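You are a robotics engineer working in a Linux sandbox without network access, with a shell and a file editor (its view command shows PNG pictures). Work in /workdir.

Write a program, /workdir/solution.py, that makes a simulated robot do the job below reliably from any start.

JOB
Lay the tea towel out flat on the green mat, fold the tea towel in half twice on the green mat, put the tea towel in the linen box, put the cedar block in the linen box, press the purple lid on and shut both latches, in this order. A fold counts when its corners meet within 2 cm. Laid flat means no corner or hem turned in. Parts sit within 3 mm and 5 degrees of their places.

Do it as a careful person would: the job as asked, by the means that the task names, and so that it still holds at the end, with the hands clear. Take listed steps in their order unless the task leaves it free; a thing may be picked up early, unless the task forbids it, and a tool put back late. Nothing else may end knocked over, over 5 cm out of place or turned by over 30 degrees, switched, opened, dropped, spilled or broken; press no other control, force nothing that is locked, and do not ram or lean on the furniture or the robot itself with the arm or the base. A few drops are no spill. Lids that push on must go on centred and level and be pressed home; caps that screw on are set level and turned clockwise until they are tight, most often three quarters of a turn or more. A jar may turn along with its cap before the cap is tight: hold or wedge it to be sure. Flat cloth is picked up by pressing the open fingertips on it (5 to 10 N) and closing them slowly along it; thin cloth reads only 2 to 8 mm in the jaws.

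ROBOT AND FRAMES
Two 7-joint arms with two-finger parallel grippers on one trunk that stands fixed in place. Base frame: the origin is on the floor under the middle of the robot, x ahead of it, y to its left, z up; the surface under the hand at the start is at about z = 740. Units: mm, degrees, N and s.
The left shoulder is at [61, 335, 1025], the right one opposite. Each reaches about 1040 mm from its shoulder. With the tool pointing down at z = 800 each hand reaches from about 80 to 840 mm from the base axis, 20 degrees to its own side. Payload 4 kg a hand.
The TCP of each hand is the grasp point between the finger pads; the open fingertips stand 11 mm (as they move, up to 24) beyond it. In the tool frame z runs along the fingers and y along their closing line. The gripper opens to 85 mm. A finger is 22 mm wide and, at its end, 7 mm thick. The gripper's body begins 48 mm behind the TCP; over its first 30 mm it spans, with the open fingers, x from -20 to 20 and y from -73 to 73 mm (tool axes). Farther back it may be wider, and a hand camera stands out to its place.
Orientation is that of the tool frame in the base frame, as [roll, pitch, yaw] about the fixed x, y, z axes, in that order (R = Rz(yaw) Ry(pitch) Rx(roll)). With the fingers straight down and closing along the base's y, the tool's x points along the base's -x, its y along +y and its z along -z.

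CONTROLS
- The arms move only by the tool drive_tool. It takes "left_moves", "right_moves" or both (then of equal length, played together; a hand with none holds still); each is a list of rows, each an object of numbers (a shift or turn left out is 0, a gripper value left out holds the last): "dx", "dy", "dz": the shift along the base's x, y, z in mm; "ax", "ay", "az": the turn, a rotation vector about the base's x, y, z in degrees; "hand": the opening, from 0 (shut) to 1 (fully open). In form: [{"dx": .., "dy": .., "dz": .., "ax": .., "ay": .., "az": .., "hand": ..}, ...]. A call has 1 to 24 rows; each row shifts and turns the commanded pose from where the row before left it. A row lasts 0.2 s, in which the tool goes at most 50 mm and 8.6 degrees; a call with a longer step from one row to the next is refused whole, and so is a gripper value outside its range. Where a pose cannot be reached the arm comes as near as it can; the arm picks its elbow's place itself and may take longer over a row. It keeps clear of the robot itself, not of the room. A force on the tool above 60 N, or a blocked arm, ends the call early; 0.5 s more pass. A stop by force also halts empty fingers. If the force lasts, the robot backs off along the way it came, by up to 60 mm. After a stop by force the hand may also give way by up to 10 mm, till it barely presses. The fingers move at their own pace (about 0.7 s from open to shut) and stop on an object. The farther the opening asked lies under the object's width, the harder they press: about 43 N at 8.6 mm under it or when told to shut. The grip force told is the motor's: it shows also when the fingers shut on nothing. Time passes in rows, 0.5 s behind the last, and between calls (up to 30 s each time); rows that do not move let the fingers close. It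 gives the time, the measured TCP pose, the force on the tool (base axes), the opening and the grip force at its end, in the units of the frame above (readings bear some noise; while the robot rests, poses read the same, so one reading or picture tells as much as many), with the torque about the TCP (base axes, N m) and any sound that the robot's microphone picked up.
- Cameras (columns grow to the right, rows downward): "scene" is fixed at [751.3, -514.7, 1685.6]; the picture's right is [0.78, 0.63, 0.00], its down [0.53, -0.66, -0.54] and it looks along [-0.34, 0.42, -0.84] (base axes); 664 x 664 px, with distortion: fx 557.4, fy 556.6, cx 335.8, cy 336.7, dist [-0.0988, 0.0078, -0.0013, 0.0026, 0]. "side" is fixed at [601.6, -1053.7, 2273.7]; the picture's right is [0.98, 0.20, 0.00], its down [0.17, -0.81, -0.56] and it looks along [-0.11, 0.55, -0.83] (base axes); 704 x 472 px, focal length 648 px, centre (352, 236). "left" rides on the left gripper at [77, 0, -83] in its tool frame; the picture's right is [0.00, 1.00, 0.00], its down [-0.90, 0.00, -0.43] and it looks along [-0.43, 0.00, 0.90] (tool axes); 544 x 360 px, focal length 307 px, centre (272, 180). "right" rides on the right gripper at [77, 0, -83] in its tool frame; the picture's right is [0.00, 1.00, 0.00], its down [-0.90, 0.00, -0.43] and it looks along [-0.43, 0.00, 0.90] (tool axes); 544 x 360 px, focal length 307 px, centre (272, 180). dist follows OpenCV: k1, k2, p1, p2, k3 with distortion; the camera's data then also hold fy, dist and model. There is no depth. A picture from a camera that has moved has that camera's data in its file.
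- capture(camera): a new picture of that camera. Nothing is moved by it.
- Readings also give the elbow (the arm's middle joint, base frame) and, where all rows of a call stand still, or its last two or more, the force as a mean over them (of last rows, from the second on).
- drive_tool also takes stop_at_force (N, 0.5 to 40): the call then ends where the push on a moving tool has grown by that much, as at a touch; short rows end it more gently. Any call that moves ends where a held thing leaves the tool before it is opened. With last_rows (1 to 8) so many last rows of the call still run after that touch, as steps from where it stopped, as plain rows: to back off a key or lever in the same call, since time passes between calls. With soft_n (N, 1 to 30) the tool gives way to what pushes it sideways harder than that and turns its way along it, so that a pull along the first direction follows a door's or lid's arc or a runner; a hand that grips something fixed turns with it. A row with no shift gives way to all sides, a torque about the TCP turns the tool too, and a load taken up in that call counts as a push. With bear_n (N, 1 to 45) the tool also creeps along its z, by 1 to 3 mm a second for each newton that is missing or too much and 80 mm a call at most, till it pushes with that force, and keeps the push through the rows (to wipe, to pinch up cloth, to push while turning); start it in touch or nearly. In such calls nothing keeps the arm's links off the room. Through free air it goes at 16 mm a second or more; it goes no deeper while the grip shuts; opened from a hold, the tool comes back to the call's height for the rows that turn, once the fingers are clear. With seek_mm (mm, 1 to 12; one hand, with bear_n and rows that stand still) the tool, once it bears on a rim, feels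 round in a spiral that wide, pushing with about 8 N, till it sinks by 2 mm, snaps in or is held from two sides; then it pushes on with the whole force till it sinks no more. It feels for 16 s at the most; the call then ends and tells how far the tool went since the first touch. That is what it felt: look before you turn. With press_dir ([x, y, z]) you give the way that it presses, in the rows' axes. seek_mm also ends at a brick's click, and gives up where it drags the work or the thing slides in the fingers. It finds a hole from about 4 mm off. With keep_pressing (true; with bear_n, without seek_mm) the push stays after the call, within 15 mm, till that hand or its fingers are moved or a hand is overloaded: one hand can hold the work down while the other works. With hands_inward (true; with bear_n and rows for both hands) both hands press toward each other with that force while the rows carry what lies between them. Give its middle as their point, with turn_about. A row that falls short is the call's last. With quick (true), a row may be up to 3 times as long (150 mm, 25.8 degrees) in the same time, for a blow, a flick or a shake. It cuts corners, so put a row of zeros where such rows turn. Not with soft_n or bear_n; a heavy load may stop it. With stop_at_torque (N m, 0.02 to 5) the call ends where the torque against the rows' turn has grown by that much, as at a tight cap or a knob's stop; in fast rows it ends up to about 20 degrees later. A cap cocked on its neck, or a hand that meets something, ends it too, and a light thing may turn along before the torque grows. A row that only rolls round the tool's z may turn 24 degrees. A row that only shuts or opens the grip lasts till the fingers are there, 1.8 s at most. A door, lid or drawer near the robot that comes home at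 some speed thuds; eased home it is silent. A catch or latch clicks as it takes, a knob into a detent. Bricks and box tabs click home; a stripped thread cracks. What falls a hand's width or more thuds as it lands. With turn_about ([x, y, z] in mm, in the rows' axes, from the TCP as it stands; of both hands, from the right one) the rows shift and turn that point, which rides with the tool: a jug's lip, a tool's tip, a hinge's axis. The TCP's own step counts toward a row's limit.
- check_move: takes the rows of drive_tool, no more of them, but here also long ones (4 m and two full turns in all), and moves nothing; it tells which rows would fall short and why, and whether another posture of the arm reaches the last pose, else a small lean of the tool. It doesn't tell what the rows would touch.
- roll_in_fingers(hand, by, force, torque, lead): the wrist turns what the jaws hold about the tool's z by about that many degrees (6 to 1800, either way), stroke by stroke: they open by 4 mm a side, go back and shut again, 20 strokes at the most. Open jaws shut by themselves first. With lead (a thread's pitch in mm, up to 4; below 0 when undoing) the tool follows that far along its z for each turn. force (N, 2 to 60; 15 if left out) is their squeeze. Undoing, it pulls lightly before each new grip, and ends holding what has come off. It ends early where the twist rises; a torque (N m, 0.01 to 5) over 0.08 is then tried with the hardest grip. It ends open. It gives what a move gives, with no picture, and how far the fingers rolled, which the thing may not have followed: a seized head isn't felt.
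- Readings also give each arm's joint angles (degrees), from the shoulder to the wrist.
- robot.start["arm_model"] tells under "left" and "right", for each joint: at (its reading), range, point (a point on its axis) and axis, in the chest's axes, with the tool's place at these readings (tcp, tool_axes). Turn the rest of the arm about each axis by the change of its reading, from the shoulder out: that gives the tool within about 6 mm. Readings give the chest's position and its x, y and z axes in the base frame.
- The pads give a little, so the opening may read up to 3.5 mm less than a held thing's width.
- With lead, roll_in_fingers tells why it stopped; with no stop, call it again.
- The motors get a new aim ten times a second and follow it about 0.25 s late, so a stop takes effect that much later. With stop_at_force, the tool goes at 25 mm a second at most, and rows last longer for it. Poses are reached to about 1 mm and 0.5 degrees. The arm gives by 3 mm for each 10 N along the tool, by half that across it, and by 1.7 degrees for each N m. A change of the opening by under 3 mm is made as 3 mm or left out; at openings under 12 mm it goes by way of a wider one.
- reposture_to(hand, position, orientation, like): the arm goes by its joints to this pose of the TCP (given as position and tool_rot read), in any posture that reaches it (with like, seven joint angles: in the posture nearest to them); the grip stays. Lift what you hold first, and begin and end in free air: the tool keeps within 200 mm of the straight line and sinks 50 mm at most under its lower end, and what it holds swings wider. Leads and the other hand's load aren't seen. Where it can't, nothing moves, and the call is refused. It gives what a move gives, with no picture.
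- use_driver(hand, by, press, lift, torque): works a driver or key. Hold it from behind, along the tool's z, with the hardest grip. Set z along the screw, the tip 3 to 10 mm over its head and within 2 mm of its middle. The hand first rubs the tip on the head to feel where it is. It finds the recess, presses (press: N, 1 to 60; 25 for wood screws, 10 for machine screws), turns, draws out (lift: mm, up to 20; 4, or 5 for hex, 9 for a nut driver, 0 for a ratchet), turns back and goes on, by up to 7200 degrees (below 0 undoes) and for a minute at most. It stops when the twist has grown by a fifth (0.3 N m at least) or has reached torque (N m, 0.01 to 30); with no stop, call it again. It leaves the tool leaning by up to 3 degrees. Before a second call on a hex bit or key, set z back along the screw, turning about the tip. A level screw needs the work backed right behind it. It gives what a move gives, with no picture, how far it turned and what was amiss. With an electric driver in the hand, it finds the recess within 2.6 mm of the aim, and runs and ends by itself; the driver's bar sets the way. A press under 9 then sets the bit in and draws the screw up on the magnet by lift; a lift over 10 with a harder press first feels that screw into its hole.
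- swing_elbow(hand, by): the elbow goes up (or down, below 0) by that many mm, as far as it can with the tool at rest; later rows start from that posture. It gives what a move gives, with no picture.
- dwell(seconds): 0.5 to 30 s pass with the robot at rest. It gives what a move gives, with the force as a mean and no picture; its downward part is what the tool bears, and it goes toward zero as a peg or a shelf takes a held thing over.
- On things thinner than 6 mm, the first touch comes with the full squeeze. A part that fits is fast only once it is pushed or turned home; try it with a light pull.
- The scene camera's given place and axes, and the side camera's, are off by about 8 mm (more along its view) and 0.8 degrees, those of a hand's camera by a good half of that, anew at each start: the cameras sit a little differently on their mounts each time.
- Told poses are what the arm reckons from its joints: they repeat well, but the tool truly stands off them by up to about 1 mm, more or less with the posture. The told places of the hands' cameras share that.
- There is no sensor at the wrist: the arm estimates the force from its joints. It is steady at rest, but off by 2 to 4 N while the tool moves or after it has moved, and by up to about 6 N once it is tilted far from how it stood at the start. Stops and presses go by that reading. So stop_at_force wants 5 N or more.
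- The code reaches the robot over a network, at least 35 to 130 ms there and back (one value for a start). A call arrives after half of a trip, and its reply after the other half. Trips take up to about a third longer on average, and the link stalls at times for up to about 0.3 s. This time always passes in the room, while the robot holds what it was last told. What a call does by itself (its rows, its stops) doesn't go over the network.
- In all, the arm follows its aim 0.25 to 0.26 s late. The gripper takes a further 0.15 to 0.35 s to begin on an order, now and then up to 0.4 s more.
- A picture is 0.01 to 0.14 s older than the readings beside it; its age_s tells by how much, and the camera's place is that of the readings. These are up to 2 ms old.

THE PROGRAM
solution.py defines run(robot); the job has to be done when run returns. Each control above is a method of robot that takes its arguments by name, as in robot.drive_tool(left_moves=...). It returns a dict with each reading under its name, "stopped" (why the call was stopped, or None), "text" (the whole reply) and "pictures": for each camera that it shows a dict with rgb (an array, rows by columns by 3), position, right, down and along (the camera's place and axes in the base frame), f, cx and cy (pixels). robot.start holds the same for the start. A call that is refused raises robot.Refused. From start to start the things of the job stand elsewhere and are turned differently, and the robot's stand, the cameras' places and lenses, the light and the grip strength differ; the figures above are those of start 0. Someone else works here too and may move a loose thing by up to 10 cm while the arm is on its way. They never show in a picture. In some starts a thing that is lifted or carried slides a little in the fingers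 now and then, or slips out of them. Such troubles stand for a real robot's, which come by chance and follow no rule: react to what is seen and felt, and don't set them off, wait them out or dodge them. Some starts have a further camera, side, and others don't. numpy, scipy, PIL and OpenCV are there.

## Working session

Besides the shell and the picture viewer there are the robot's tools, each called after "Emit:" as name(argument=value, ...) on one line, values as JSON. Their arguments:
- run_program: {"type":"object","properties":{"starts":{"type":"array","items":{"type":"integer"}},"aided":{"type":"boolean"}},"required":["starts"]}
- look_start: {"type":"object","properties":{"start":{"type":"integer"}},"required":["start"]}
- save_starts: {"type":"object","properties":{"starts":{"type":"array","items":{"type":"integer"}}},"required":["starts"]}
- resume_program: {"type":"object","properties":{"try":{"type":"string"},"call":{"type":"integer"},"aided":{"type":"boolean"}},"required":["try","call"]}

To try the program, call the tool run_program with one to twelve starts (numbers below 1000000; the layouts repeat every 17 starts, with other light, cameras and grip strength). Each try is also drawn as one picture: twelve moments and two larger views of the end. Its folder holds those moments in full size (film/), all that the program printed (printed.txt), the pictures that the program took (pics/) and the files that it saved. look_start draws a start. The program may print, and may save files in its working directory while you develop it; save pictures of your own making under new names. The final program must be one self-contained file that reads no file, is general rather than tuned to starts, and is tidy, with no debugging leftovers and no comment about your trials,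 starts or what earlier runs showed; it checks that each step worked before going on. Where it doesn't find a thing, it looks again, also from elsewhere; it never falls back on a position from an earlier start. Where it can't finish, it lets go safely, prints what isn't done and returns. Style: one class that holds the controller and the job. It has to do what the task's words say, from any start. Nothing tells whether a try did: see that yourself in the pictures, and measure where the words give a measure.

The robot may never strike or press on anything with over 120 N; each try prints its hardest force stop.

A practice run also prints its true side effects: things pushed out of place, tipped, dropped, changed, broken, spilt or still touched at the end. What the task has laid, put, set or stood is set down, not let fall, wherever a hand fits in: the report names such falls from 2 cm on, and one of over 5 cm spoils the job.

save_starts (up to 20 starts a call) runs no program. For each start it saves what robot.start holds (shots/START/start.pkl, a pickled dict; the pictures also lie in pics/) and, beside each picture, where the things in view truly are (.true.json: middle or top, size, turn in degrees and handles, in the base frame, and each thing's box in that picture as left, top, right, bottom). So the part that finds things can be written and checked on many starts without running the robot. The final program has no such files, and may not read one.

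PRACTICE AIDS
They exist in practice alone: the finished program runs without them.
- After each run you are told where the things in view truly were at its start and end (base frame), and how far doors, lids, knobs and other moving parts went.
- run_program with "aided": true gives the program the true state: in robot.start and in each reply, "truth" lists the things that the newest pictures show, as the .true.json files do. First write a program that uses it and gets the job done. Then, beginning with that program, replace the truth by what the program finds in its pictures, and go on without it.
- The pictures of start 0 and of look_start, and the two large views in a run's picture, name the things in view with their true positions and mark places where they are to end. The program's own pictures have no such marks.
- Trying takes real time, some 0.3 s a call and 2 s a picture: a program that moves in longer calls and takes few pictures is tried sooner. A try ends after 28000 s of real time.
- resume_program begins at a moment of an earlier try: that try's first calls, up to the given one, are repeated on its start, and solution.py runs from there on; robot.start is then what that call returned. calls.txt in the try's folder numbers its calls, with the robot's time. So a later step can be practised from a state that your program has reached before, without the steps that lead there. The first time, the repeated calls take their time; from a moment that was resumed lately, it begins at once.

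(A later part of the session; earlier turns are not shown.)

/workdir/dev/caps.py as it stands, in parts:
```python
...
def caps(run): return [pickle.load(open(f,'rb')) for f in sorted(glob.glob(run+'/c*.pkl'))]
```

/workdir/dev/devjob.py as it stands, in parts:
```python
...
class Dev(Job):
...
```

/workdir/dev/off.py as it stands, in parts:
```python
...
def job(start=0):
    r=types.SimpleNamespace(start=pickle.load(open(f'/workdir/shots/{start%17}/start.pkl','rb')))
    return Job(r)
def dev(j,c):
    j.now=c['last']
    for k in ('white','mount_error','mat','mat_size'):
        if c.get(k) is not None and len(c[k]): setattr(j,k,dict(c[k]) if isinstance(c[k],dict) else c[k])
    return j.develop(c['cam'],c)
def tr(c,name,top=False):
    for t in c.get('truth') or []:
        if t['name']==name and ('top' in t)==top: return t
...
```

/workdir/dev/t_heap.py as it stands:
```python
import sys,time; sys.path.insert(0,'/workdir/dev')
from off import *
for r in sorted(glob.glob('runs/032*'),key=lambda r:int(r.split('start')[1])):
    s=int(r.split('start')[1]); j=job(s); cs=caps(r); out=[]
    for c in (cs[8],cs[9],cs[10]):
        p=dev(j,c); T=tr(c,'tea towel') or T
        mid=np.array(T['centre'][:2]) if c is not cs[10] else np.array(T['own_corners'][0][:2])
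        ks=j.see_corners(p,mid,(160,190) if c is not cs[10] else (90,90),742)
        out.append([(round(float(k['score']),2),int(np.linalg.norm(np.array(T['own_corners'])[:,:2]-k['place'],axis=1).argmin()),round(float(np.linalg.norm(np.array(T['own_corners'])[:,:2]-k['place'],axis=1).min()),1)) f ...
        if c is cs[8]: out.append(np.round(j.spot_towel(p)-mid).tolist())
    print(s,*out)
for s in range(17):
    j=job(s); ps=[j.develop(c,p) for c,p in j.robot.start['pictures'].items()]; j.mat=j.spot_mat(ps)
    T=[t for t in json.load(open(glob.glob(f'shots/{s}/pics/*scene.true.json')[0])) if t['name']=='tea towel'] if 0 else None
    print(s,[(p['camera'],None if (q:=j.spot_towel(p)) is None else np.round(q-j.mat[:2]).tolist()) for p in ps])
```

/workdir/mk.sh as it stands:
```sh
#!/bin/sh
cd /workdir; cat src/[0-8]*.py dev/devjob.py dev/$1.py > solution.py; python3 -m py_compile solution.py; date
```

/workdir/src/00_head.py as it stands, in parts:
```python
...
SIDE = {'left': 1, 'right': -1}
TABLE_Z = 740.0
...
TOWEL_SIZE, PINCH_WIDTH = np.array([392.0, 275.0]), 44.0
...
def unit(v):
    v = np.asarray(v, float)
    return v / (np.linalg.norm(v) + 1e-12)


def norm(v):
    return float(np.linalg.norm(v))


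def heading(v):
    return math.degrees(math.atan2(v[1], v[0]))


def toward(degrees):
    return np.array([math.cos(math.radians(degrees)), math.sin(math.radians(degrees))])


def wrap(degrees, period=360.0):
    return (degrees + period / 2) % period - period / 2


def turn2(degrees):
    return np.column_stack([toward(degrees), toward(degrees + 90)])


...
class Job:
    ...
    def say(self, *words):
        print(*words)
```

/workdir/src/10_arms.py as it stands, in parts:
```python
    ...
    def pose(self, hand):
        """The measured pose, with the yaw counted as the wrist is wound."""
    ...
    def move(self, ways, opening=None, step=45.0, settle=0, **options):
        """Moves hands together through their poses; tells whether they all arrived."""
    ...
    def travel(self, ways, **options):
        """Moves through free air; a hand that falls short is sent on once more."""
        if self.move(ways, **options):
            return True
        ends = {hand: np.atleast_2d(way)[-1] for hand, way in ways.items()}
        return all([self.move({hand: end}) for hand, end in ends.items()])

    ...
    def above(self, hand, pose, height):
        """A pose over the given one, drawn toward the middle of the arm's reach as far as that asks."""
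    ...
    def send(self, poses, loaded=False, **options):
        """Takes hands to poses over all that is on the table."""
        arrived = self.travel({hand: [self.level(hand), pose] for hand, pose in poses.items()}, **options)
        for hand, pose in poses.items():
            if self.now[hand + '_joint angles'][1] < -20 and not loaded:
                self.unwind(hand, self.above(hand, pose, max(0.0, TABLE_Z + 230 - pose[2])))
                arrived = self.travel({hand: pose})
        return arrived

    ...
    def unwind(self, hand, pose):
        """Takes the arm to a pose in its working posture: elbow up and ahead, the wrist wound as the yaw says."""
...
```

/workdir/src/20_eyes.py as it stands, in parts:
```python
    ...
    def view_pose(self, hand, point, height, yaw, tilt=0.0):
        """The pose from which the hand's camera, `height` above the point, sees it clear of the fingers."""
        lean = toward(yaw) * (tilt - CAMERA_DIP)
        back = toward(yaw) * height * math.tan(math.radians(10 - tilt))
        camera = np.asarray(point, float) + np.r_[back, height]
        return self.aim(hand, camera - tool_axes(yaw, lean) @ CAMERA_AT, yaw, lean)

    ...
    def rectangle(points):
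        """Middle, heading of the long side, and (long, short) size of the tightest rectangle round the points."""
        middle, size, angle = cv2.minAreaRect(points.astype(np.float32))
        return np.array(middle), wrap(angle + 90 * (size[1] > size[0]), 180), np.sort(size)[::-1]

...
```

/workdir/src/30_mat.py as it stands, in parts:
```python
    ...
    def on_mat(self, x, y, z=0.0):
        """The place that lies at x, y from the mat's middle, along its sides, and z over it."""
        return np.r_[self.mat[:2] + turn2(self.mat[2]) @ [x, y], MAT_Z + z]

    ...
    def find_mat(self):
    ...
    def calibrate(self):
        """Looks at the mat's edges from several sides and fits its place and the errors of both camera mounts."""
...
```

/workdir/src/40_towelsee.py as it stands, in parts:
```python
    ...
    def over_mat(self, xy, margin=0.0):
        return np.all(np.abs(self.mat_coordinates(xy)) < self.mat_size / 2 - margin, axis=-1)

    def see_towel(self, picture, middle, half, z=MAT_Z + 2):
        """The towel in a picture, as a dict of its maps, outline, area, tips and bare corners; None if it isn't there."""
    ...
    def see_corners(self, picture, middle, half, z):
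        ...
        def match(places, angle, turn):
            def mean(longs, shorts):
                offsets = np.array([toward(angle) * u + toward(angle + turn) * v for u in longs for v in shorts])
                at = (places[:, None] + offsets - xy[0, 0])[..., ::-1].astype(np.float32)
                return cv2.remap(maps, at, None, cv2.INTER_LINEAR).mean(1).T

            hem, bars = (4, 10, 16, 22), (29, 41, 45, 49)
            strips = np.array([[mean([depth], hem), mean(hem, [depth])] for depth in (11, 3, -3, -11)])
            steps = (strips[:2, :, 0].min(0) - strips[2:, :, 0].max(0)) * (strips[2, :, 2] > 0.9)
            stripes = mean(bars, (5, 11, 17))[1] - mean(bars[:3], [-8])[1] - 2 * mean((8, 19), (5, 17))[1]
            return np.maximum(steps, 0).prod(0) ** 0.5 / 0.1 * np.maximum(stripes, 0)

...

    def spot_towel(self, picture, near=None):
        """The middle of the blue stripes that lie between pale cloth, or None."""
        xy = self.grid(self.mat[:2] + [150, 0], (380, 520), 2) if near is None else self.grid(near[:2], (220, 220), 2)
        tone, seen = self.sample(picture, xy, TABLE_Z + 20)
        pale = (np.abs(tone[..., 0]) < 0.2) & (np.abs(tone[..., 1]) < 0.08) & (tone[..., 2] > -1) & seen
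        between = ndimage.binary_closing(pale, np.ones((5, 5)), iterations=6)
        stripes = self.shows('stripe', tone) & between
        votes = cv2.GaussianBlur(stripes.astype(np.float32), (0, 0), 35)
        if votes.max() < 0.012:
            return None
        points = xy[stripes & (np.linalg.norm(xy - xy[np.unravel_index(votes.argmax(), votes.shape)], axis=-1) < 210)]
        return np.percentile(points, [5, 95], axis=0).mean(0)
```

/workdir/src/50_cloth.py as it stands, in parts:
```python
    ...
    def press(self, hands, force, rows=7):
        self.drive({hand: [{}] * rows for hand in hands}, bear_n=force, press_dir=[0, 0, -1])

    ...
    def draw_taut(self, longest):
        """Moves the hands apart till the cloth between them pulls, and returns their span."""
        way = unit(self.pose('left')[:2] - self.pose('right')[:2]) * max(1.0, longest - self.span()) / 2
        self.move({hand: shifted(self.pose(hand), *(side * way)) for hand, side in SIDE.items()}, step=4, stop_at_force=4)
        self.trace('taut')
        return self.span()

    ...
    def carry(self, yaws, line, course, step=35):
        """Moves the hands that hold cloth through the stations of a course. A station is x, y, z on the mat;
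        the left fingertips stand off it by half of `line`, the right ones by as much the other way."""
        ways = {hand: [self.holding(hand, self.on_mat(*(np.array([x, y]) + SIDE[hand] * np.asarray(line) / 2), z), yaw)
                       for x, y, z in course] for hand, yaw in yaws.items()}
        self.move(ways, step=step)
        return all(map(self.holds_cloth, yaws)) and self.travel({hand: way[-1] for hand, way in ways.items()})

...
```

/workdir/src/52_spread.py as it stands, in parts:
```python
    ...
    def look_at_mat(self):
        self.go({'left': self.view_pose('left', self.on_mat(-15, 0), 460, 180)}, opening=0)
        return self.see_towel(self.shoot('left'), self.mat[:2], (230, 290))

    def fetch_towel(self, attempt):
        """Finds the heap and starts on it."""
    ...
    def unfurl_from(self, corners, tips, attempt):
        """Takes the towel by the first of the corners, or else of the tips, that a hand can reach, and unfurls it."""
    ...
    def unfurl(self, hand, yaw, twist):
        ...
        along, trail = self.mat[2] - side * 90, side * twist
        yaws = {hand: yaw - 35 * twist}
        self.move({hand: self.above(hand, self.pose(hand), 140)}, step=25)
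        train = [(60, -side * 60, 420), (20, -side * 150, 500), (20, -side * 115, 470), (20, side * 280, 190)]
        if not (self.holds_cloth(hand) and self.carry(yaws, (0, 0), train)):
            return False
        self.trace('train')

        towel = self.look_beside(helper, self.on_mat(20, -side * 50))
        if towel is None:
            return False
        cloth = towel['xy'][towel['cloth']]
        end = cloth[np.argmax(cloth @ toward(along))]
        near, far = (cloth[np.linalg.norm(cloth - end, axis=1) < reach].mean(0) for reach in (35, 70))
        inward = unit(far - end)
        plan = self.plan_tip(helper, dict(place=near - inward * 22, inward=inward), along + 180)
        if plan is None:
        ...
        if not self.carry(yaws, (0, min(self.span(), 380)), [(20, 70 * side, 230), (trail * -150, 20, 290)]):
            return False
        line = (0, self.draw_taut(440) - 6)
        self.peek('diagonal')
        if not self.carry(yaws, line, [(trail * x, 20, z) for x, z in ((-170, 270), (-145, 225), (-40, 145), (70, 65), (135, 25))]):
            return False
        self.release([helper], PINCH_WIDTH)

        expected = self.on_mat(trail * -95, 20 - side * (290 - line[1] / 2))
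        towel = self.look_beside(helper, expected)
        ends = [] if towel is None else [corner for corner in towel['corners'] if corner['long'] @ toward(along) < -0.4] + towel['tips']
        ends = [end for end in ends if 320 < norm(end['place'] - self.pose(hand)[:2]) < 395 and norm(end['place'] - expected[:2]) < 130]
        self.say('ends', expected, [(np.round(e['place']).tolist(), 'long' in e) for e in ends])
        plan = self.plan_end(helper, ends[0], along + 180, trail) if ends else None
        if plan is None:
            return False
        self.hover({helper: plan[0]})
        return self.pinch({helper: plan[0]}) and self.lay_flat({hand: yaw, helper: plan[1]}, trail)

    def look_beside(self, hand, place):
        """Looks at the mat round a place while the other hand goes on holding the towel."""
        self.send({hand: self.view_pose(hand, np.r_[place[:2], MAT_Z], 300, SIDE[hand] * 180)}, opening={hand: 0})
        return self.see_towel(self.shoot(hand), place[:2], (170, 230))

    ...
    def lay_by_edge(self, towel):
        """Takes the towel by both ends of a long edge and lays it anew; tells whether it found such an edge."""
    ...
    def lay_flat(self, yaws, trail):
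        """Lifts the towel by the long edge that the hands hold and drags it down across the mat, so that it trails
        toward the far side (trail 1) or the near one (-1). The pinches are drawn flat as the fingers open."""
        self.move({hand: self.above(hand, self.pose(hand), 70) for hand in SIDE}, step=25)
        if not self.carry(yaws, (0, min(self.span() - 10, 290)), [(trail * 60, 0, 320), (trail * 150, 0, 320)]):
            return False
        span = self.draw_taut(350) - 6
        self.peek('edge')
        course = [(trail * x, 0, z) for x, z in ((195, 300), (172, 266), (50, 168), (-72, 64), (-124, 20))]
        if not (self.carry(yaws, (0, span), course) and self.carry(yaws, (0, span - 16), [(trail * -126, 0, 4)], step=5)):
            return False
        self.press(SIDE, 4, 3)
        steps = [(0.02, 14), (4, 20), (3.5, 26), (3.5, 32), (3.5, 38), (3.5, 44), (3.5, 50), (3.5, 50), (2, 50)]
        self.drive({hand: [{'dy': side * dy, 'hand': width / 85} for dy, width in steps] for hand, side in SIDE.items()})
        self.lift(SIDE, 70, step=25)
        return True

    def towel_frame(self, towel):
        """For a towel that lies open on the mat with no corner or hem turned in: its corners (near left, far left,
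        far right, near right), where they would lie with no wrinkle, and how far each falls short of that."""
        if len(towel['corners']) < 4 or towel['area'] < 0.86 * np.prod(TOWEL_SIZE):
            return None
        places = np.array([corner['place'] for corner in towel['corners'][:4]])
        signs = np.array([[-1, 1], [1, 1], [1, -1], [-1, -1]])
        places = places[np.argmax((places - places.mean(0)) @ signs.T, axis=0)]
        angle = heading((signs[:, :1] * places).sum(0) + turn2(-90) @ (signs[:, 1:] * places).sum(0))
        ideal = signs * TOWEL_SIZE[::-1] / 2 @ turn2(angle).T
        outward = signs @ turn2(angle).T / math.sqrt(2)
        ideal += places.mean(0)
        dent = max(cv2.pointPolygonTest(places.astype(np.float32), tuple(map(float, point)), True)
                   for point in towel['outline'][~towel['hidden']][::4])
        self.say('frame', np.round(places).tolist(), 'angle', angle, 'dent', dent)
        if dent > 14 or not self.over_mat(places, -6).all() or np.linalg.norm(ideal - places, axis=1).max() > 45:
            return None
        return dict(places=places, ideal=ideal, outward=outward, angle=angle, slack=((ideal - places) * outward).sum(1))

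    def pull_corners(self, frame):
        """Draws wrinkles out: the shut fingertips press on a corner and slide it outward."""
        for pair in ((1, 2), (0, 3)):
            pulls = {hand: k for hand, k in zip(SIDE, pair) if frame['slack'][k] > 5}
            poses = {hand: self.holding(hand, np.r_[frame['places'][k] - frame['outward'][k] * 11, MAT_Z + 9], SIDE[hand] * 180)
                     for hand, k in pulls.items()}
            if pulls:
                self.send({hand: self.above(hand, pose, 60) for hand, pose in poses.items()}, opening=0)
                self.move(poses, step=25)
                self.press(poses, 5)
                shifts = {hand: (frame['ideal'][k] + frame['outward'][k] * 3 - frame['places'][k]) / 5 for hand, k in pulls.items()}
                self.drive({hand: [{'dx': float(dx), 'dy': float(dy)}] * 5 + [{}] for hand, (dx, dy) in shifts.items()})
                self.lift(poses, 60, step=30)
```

View /workdir/v/a.png

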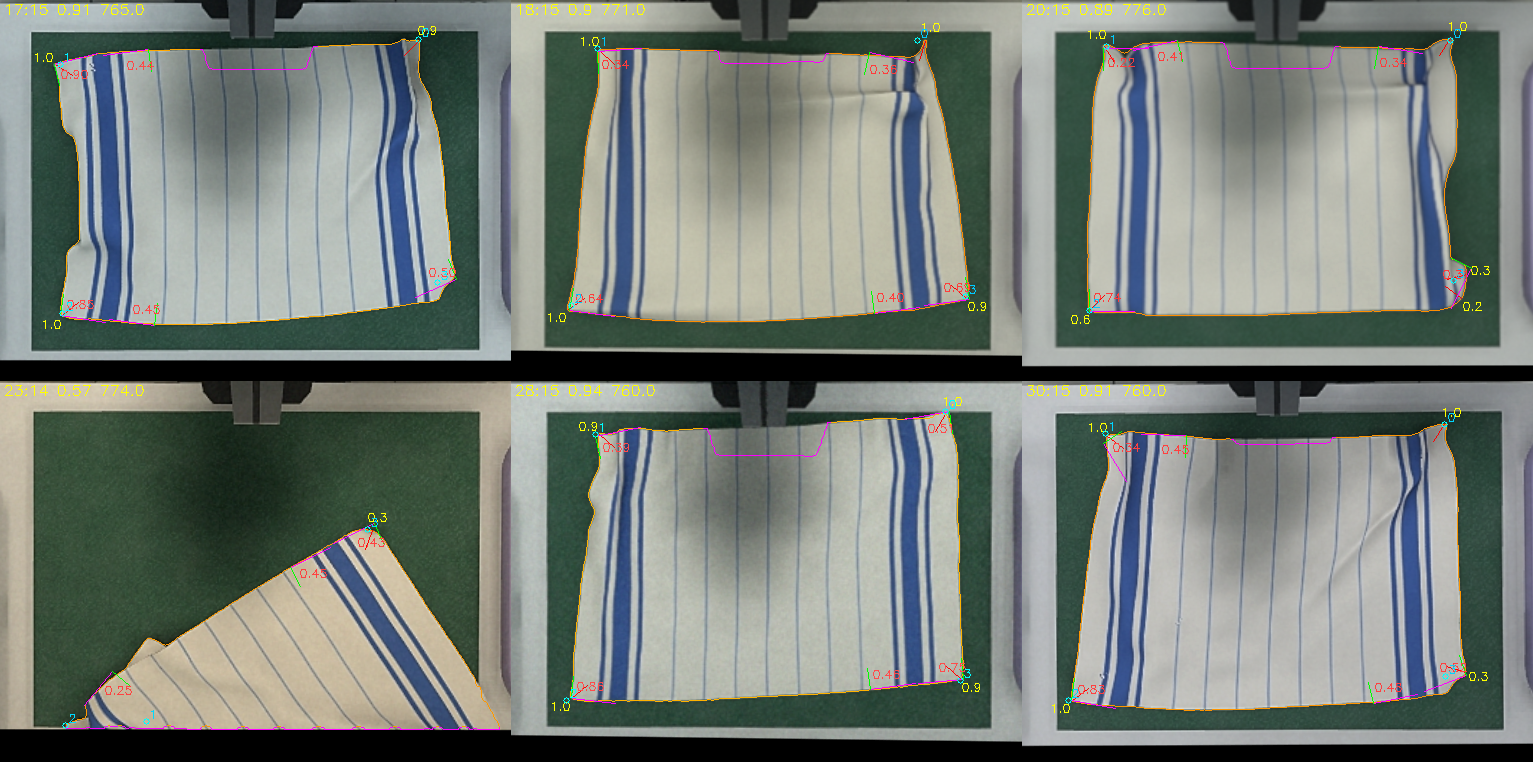

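```bash
cd /workdir && grep -c refused runs/037*/log.txt; grep -n "self.go(" src/7*.py | cut -c1-170; python3 - <<'EOF'
s=open('src/40_towelsee.py').read()
s=s.replace("return np.maximum(steps, 0).prod(0) ** 0.5 / 0.1 * np.maximum(stripes, 0)","return (8 * steps.min(0) + 2 * steps.mean(0)) * np.maximum(stripes, 0)")
open('src/40_towelsee.py','w').write(s)
s=open('src/10_arms.py').read()
old=s[s.index("            if self.now[hand + '_joint angles'][1] < -20"):s.index("                arrived = self.travel({hand: pose})")]
new='''            if self.now[hand + '_joint angles'][1] < -20 and not loaded and (not arrived or pose[2] < TABLE_Z + 180):
                out = pose[:2] - self.shoulder[hand][:2]
                place = self.shoulder[hand][:2] + unit(out) * np.clip(norm(out), 330, 600)
                self.unwind(hand, np.r_[place, TABLE_Z + 230, pose[3], 0, 0])
'''
s=s.replace(old,new); open('src/10_arms.py','w').write(s)
s=open('src/52_spread.py').read()
s=s.replace("self.view_pose('left', self.on_mat(-15, 0), 460, 180)}, opening=0)","self.view_pose('left', self.on_mat(-5, 0), 460, 180)}, opening=85)")
s=s.replace("300, SIDE[hand] * 180)}, opening={hand: 0})","320, SIDE[hand] * 180)}, opening={hand: 85})")
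s=s.replace("towel = self.look_beside(helper, self.on_mat(20, -side * 50))","towel = self.look_beside(helper, self.on_mat(30, -side * 20))")
s=s.replace("expected = self.on_mat(trail * -95, 20 - side * (290 - line[1] / 2))","expected = self.on_mat(trail * -50, 20 - side * (280 - line[1] / 2))")
s=s.replace("if 320 < norm(end['place'] - self.pose(hand)[:2]) < 395","if 300 < norm(end['place'] - self.pose(hand)[:2]) < 400")
old=s[s.index("        self.move({hand: self.above(hand, self.pose(hand), 70) for hand in SIDE}, step=25)"):s.index("        self.press(SIDE, 4, 3)")]
new='''        turned = {hand: yaw - SIDE[hand] * trail * self.toe for hand, yaw in yaws.items()}
        self.move({hand: self.above(hand, self.pose(hand), 70) for hand in SIDE}, step=25)
        if not self.carry(turned, (0, min(self.span() - 10, 290)), [(trail * 60, 0, 320), (trail * 150, 0, 320)]):
            return False
        span = self.draw_taut(350) - 6
        course = [(trail * x, 0, z) for x, z in ((195, 300), (172, 266), (50, 168), (-72, 64))]
        if not (self.carry(turned, (0, span), course) and self.carry(yaws, (0, span - 4), [(trail * -120, 0, 20)], step=15)
                and self.carry(yaws, (0, span - 16), [(trail * -123, 0, 4)], step=5)):
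            return False
'''
s=s.replace(old,new)
old=s[s.index("    def towel_frame"):s.index("    def pull_corners")]
new='''    def towel_frame(self, towel):
        """For a towel that lies about open on the mat: its corners (near left, far left, far right, near right),
        where they would lie with no wrinkle, how far each falls short of that, and whether all hems lie out."""
        outline = towel['outline'][~towel['hidden']]
        middle, angle, _ = self.rectangle(outline)
        signs = np.array([[-1, 1], [1, 1], [1, -1], [-1, -1]])
        outward = signs @ turn2(wrap(angle - 90, 180)).T / math.sqrt(2)
        places = outline[np.argmax(outline @ outward.T, axis=0)]
        bare = [next((corner['place'] for corner in towel['corners'] if norm(corner['place'] - place) < 7), None) for place in places]
        places = np.array([place if corner is None else corner for place, corner in zip(places, bare)])
        angle = heading((signs[:, :1] * places).sum(0) + turn2(-90) @ (signs[:, 1:] * places).sum(0))
        ideal = towel['middle'] + signs * TOWEL_SIZE[::-1] / 2 @ turn2(angle).T
        dent = max(cv2.pointPolygonTest(places.astype(np.float32), tuple(map(float, point)), True) for point in outline[::4])
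        self.say('frame', np.round(places).tolist(), 'angle', angle, 'dent', dent, 'bare', [b is not None for b in bare], 'slack', ((ideal - places) * outward).sum(1))
        if towel['area'] < 0.84 * np.prod(TOWEL_SIZE) or np.linalg.norm(ideal - places, axis=1).max() > 60:
            return None
        return dict(places=places, ideal=ideal, outward=outward, angle=angle, slack=((ideal - places) * outward).sum(1),
                    hems_out=dent < 9 and all(corner is not None for corner in bare))

'''
s=s.replace(old,new)
open('src/52_spread.py','w').write(s)
EOF
cat > dev/t_fr.py <<'EOF'
import sys,time; sys.path.insert(0,'/workdir/dev')
from off import *
for r in sorted(glob.glob(f'runs/{sys.argv[1]}*'),key=lambda r:int(r.split('start')[1])):
    s=int(r.split('start')[1]); j=job(s); f=lambda x: np.round(x, 1).tolist() if isinstance(x, (np.ndarray, float)) else x
    j.say=lambda *a:print('  ',*map(f,a[2:]))
    for i,c in [(i+1,c) for i,c in enumerate(caps(r)) if c['tag']=='look_at_mat']:
        p=dev(j,c); T=tr(c,'tea towel'); t=j.see_towel(p,j.mat[:2],(230,290))
        print(s,i,T and T['lies_open'],t and round(t['area']/np.prod(TOWEL_SIZE),2),t and [round(float(k['score']),2) for k in t['corners']],end=''); t and j.towel_frame(t)
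EOF
python3 dev/t_fr.py 037; python3 dev/t_heap.py | head -7 | cut -c1-200
```

```text
runs/037_start17/log.txt:3
runs/037_start18/log.txt:0
runs/037_start20/log.txt:0
runs/037_start23/log.txt:0
runs/037_start28/log.txt:3
runs/037_start30/log.txt:0
src/70_pack.py:24:            self.go({hand: shifted(take, dz=110)}, opening={hand: width + 32})
src/70_pack.py:65:            if self.go({hand: shifted(put, dz=110)}, loaded=True) and self.opening(hand) > width / 2:
src/75_lid.py:26:            self.go({hand: self.backed(self.lid_grip(hand, lid), 100)}, opening={hand: 36})
src/75_lid.py:86:        self.go({hand: shifted(pose, dz=60)}, opening={hand: 0})
src/75_lid.py:149:        self.go({hand: shifted(pose, dz=60)}, opening=0)
17 15 0.91 0.91 [0.9, 0.83, 0.48, 0.36, 0.33]   angle 3.2 dent 22.5 bare [False, False, True, True] slack [16.6, 23.0, 11.0, 5.4]
18 15 0.9 0.9 [0.69, 0.62, 0.32, 0.31, 0.28]   angle 1.7 dent 16.5 bare [False, True, True, True] slack [17.3, 13.6, 14.1, 16.9]
20 15 0.89 0.88 [0.72, 0.32, 0.26, 0.23, 0.2]   angle 0.8 dent 13.6 bare [True, False, True, False] slack [9.6, 19.8, 16.4, 18.8]
23 14 0.57 0.46 [0.42, 0.36, 0.21]   angle 8.8 dent 12.7 bare [False, False, False, False] slack [99.3, 40.7, 23.1, 101.6]
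28 15 0.94 0.91 [0.84, 0.75, 0.43, 0.36, 0.29]   angle 1.6 dent 7.5 bare [True, True, True, True] slack [0.5, 18.9, 2.0, 19.2]
30 15 0.91 0.92 [0.82, 0.51, 0.34, 0.34, 0.29]   angle 0.9 dent 10.1 bare [False, True, True, False] slack [6.9, 24.8, 5.2, 21.4]
17 [(0.36, 0, 2.1)] [25.0, -1.0] [(0.34, 0, 2.1), (0.31, 3, 58.4)] [(0.51, 0, 1.6)]
18 [(0.35, 0, 1.8), (0.21, 1, 68.0)] [22.0, 0.0] [(0.3, 0, 1.1)] [(0.43, 0, 1.8)]
20 [(0.33, 0, 2.5)] [15.0, 0.0] [(0.31, 0, 0.7), (0.24, 3, 37.4)] [(0.44, 0, 1.8)]
22 [(0.32, 0, 2.5), (0.24, 3, 70.5), (0.21, 3, 19.7)] [8.0, 1.0] [(0.3, 0, 3.0), (0.24, 2, 14.6), (0.22, 1, 102.1), (0.2, 1, 50.5)] [(0.45, 0, 1.6)]
23 [(0.38, 0, 2.1), (0.21, 1, 41.1), (0.2, 1, 65.2)] [34.0, 6.0] [(0.35, 3, 64.5), (0.3, 0, 1.8), (0.27, 0, 78.1)] [(0.46, 0, 1.8)]
28 [(0.35, 0, 1.1), (0.25, 1, 69.9)] [22.0, -1.0] [(0.33, 0, 3.2), (0.23, 3, 0.5)] [(0.55, 0, 1.0)]
30 [(0.37, 0, 1.1), (0.29, 3, 66.4), (0.23, 3, 24.1), (0.2, 3, 50.2)] [23.0, -3.0] [(0.32, 0, 2.1), (0.24, 3, 67.6)] [(0.5, 0, 1.8)]
```

```bash
cd /workdir && python3 - <<'EOF'
s=open('src/40_towelsee.py').read()
s=s.replace("return (8 * steps.min(0) + 2 * steps.mean(0)) * np.maximum(stripes, 0)","return (8 * steps.min(0) + 2 * steps.mean(0)) * np.maximum(stripes, 0) / (1 + self.over_mat(places, -5))")
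s=s.replace("    def spot_towel(",'''    def middle_line(self, towel, near, angle, reach=120):
        """A point on the thin line that runs through `near` or close by, and the line's heading."""
        warm = np.clip(towel['tone'][..., 0], -0.4, 0.2)
        depth = ((cv2.GaussianBlur(warm, (0, 0), 4) - warm) * ndimage.binary_erosion(towel['cloth'], iterations=6)).astype(np.float32)

        def strength(shift, turn):
            points = near + np.array([[x, shift] for x in range(-reach, reach + 1, 3)]) @ turn2(angle + turn).T
            return ndimage.map_coordinates(depth, (points - towel['xy'][0, 0]).T, order=1).sum()

        shift, turn = max(itertools.product(np.arange(-15, 15.1, 0.5), np.arange(-8, 8.1, 0.5)), key=lambda fit: strength(*fit))
        return near + toward(angle + turn + 90) * shift, angle + turn

    @staticmethod
    def cloth_ends(towel, point, angle):
        """Where a line through the point leaves the cloth, backward and forward."""
        points = point + np.arange(-300, 300, 0.5)[:, None] * toward(angle)
        inside = points[ndimage.map_coordinates(towel['cloth'].astype(float), (points - towel['xy'][0, 0]).T, order=1) > 0.5]
        return inside[[0, -1]] if len(inside) else np.array([point, point])

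    def spot_towel(''')
open('src/40_towelsee.py','w').write(s)
s=open('src/52_spread.py').read()
old=s[s.index("        angle = heading((signs[:, :1]"):s.index("        dent = max(")]
new='''        point, angle = self.middle_line(towel, towel['middle'], wrap(angle - 90, 180))
        waist = self.cloth_ends(towel, point, angle)
        ideal = waist.mean(0) + signs * TOWEL_SIZE[::-1] / 2 @ turn2(angle).T
'''
s=s.replace(old,new).replace("'angle', angle, 'dent'","'angle', angle, 'waist', norm(waist[0] - waist[1]), 'dent'")
s=s.replace("angle=angle, slack=","angle=angle, waist=waist, slack=")
open('src/52_spread.py','w').write(s)
EOF
python3 dev/t_fr.py 037; python3 dev/t_fr.py 013
cat > dev/e41.py <<'EOF'
def run(robot):
    s = Dev(robot)
    try:
        k = int(abs(robot.start['pictures']['scene']['position'][0]) * 10) % 3
        toes = ([0, 25, 45] * 2)[k:k + 3]
        s.find_mat(); s.calibrate()
        s.toe = toes[0]; s.say('TOE', s.toe); s.fetch_towel(0)
        for s.toe in toes[1:]:
            t = s.look_at_mat(); t and s.towel_frame(t); s.say('TOE', s.toe)
            if t is None: s.fetch_towel(1)
            elif not s.lay_by_edge(t): s.unfurl_from(t['corners'], t['tips'], 0)
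        for k in range(3):
            t = s.look_at_mat(); f = t and s.towel_frame(t)
            if not f or k == 2: break
            s.pull_corners(f)
    except Exception:
        import traceback; s.say(traceback.format_exc())
EOF
./mk.sh e41
```

```text
17 15 0.91 0.91 [0.45, 0.42, 0.24]   angle 0.4 waist 252.5 dent 22.5 bare [False, False, True, True] slack [10.9, 33.0, 12.5, -1.0]
18 15 0.9 0.9 [0.35, 0.31]   angle 0.5 waist 257.5 dent 16.5 bare [False, True, True, False] slack [17.2, 18.4, 12.4, 15.5]
20 15 0.89 0.88 [0.36]   angle 1.2 waist 246.5 dent 14.0 bare [False, False, True, False] slack [10.5, 34.5, 13.2, 3.6]
23 14 0.57 0.46 [0.21]   angle -4.5 waist 180.0 dent 12.7 bare [False, False, False, False] slack [109.7, 44.9, -2.4, 120.7]
28 15 0.94 0.91 [0.42, 0.38, 0.33]   angle -0.3 waist 241.5 dent 8.4 bare [True, True, True, False] slack [-12.2, 23.9, 10.0, 17.3]
30 15 0.91 0.92 [0.41, 0.26]   angle -2.7 waist 265.0 dent 10.1 bare [False, True, True, False] slack [2.5, 29.2, 3.2, 21.0]
2 1 0.98 0.97 [0.38, 0.36, 0.32, 0.23]   angle -1.4 waist 247.5 dent 8.5 bare [True, True, True, True] slack [-10.4, 9.0, 3.5, 2.6]
2 3 0.52 0.49 [0.32]   angle -91.5 waist 201.5 dent 3.5 bare [True, False, False, False] slack [73.5, 71.3, 55.7, 91.9]
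2 7 0.42 0.43 [0.4, 0.4, 0.37]   angle -3.6 waist 188.5 dent 39.3 bare [True, True, False, True] slack [83.6, 81.6, 127.5, 88.2]
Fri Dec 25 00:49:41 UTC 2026
```

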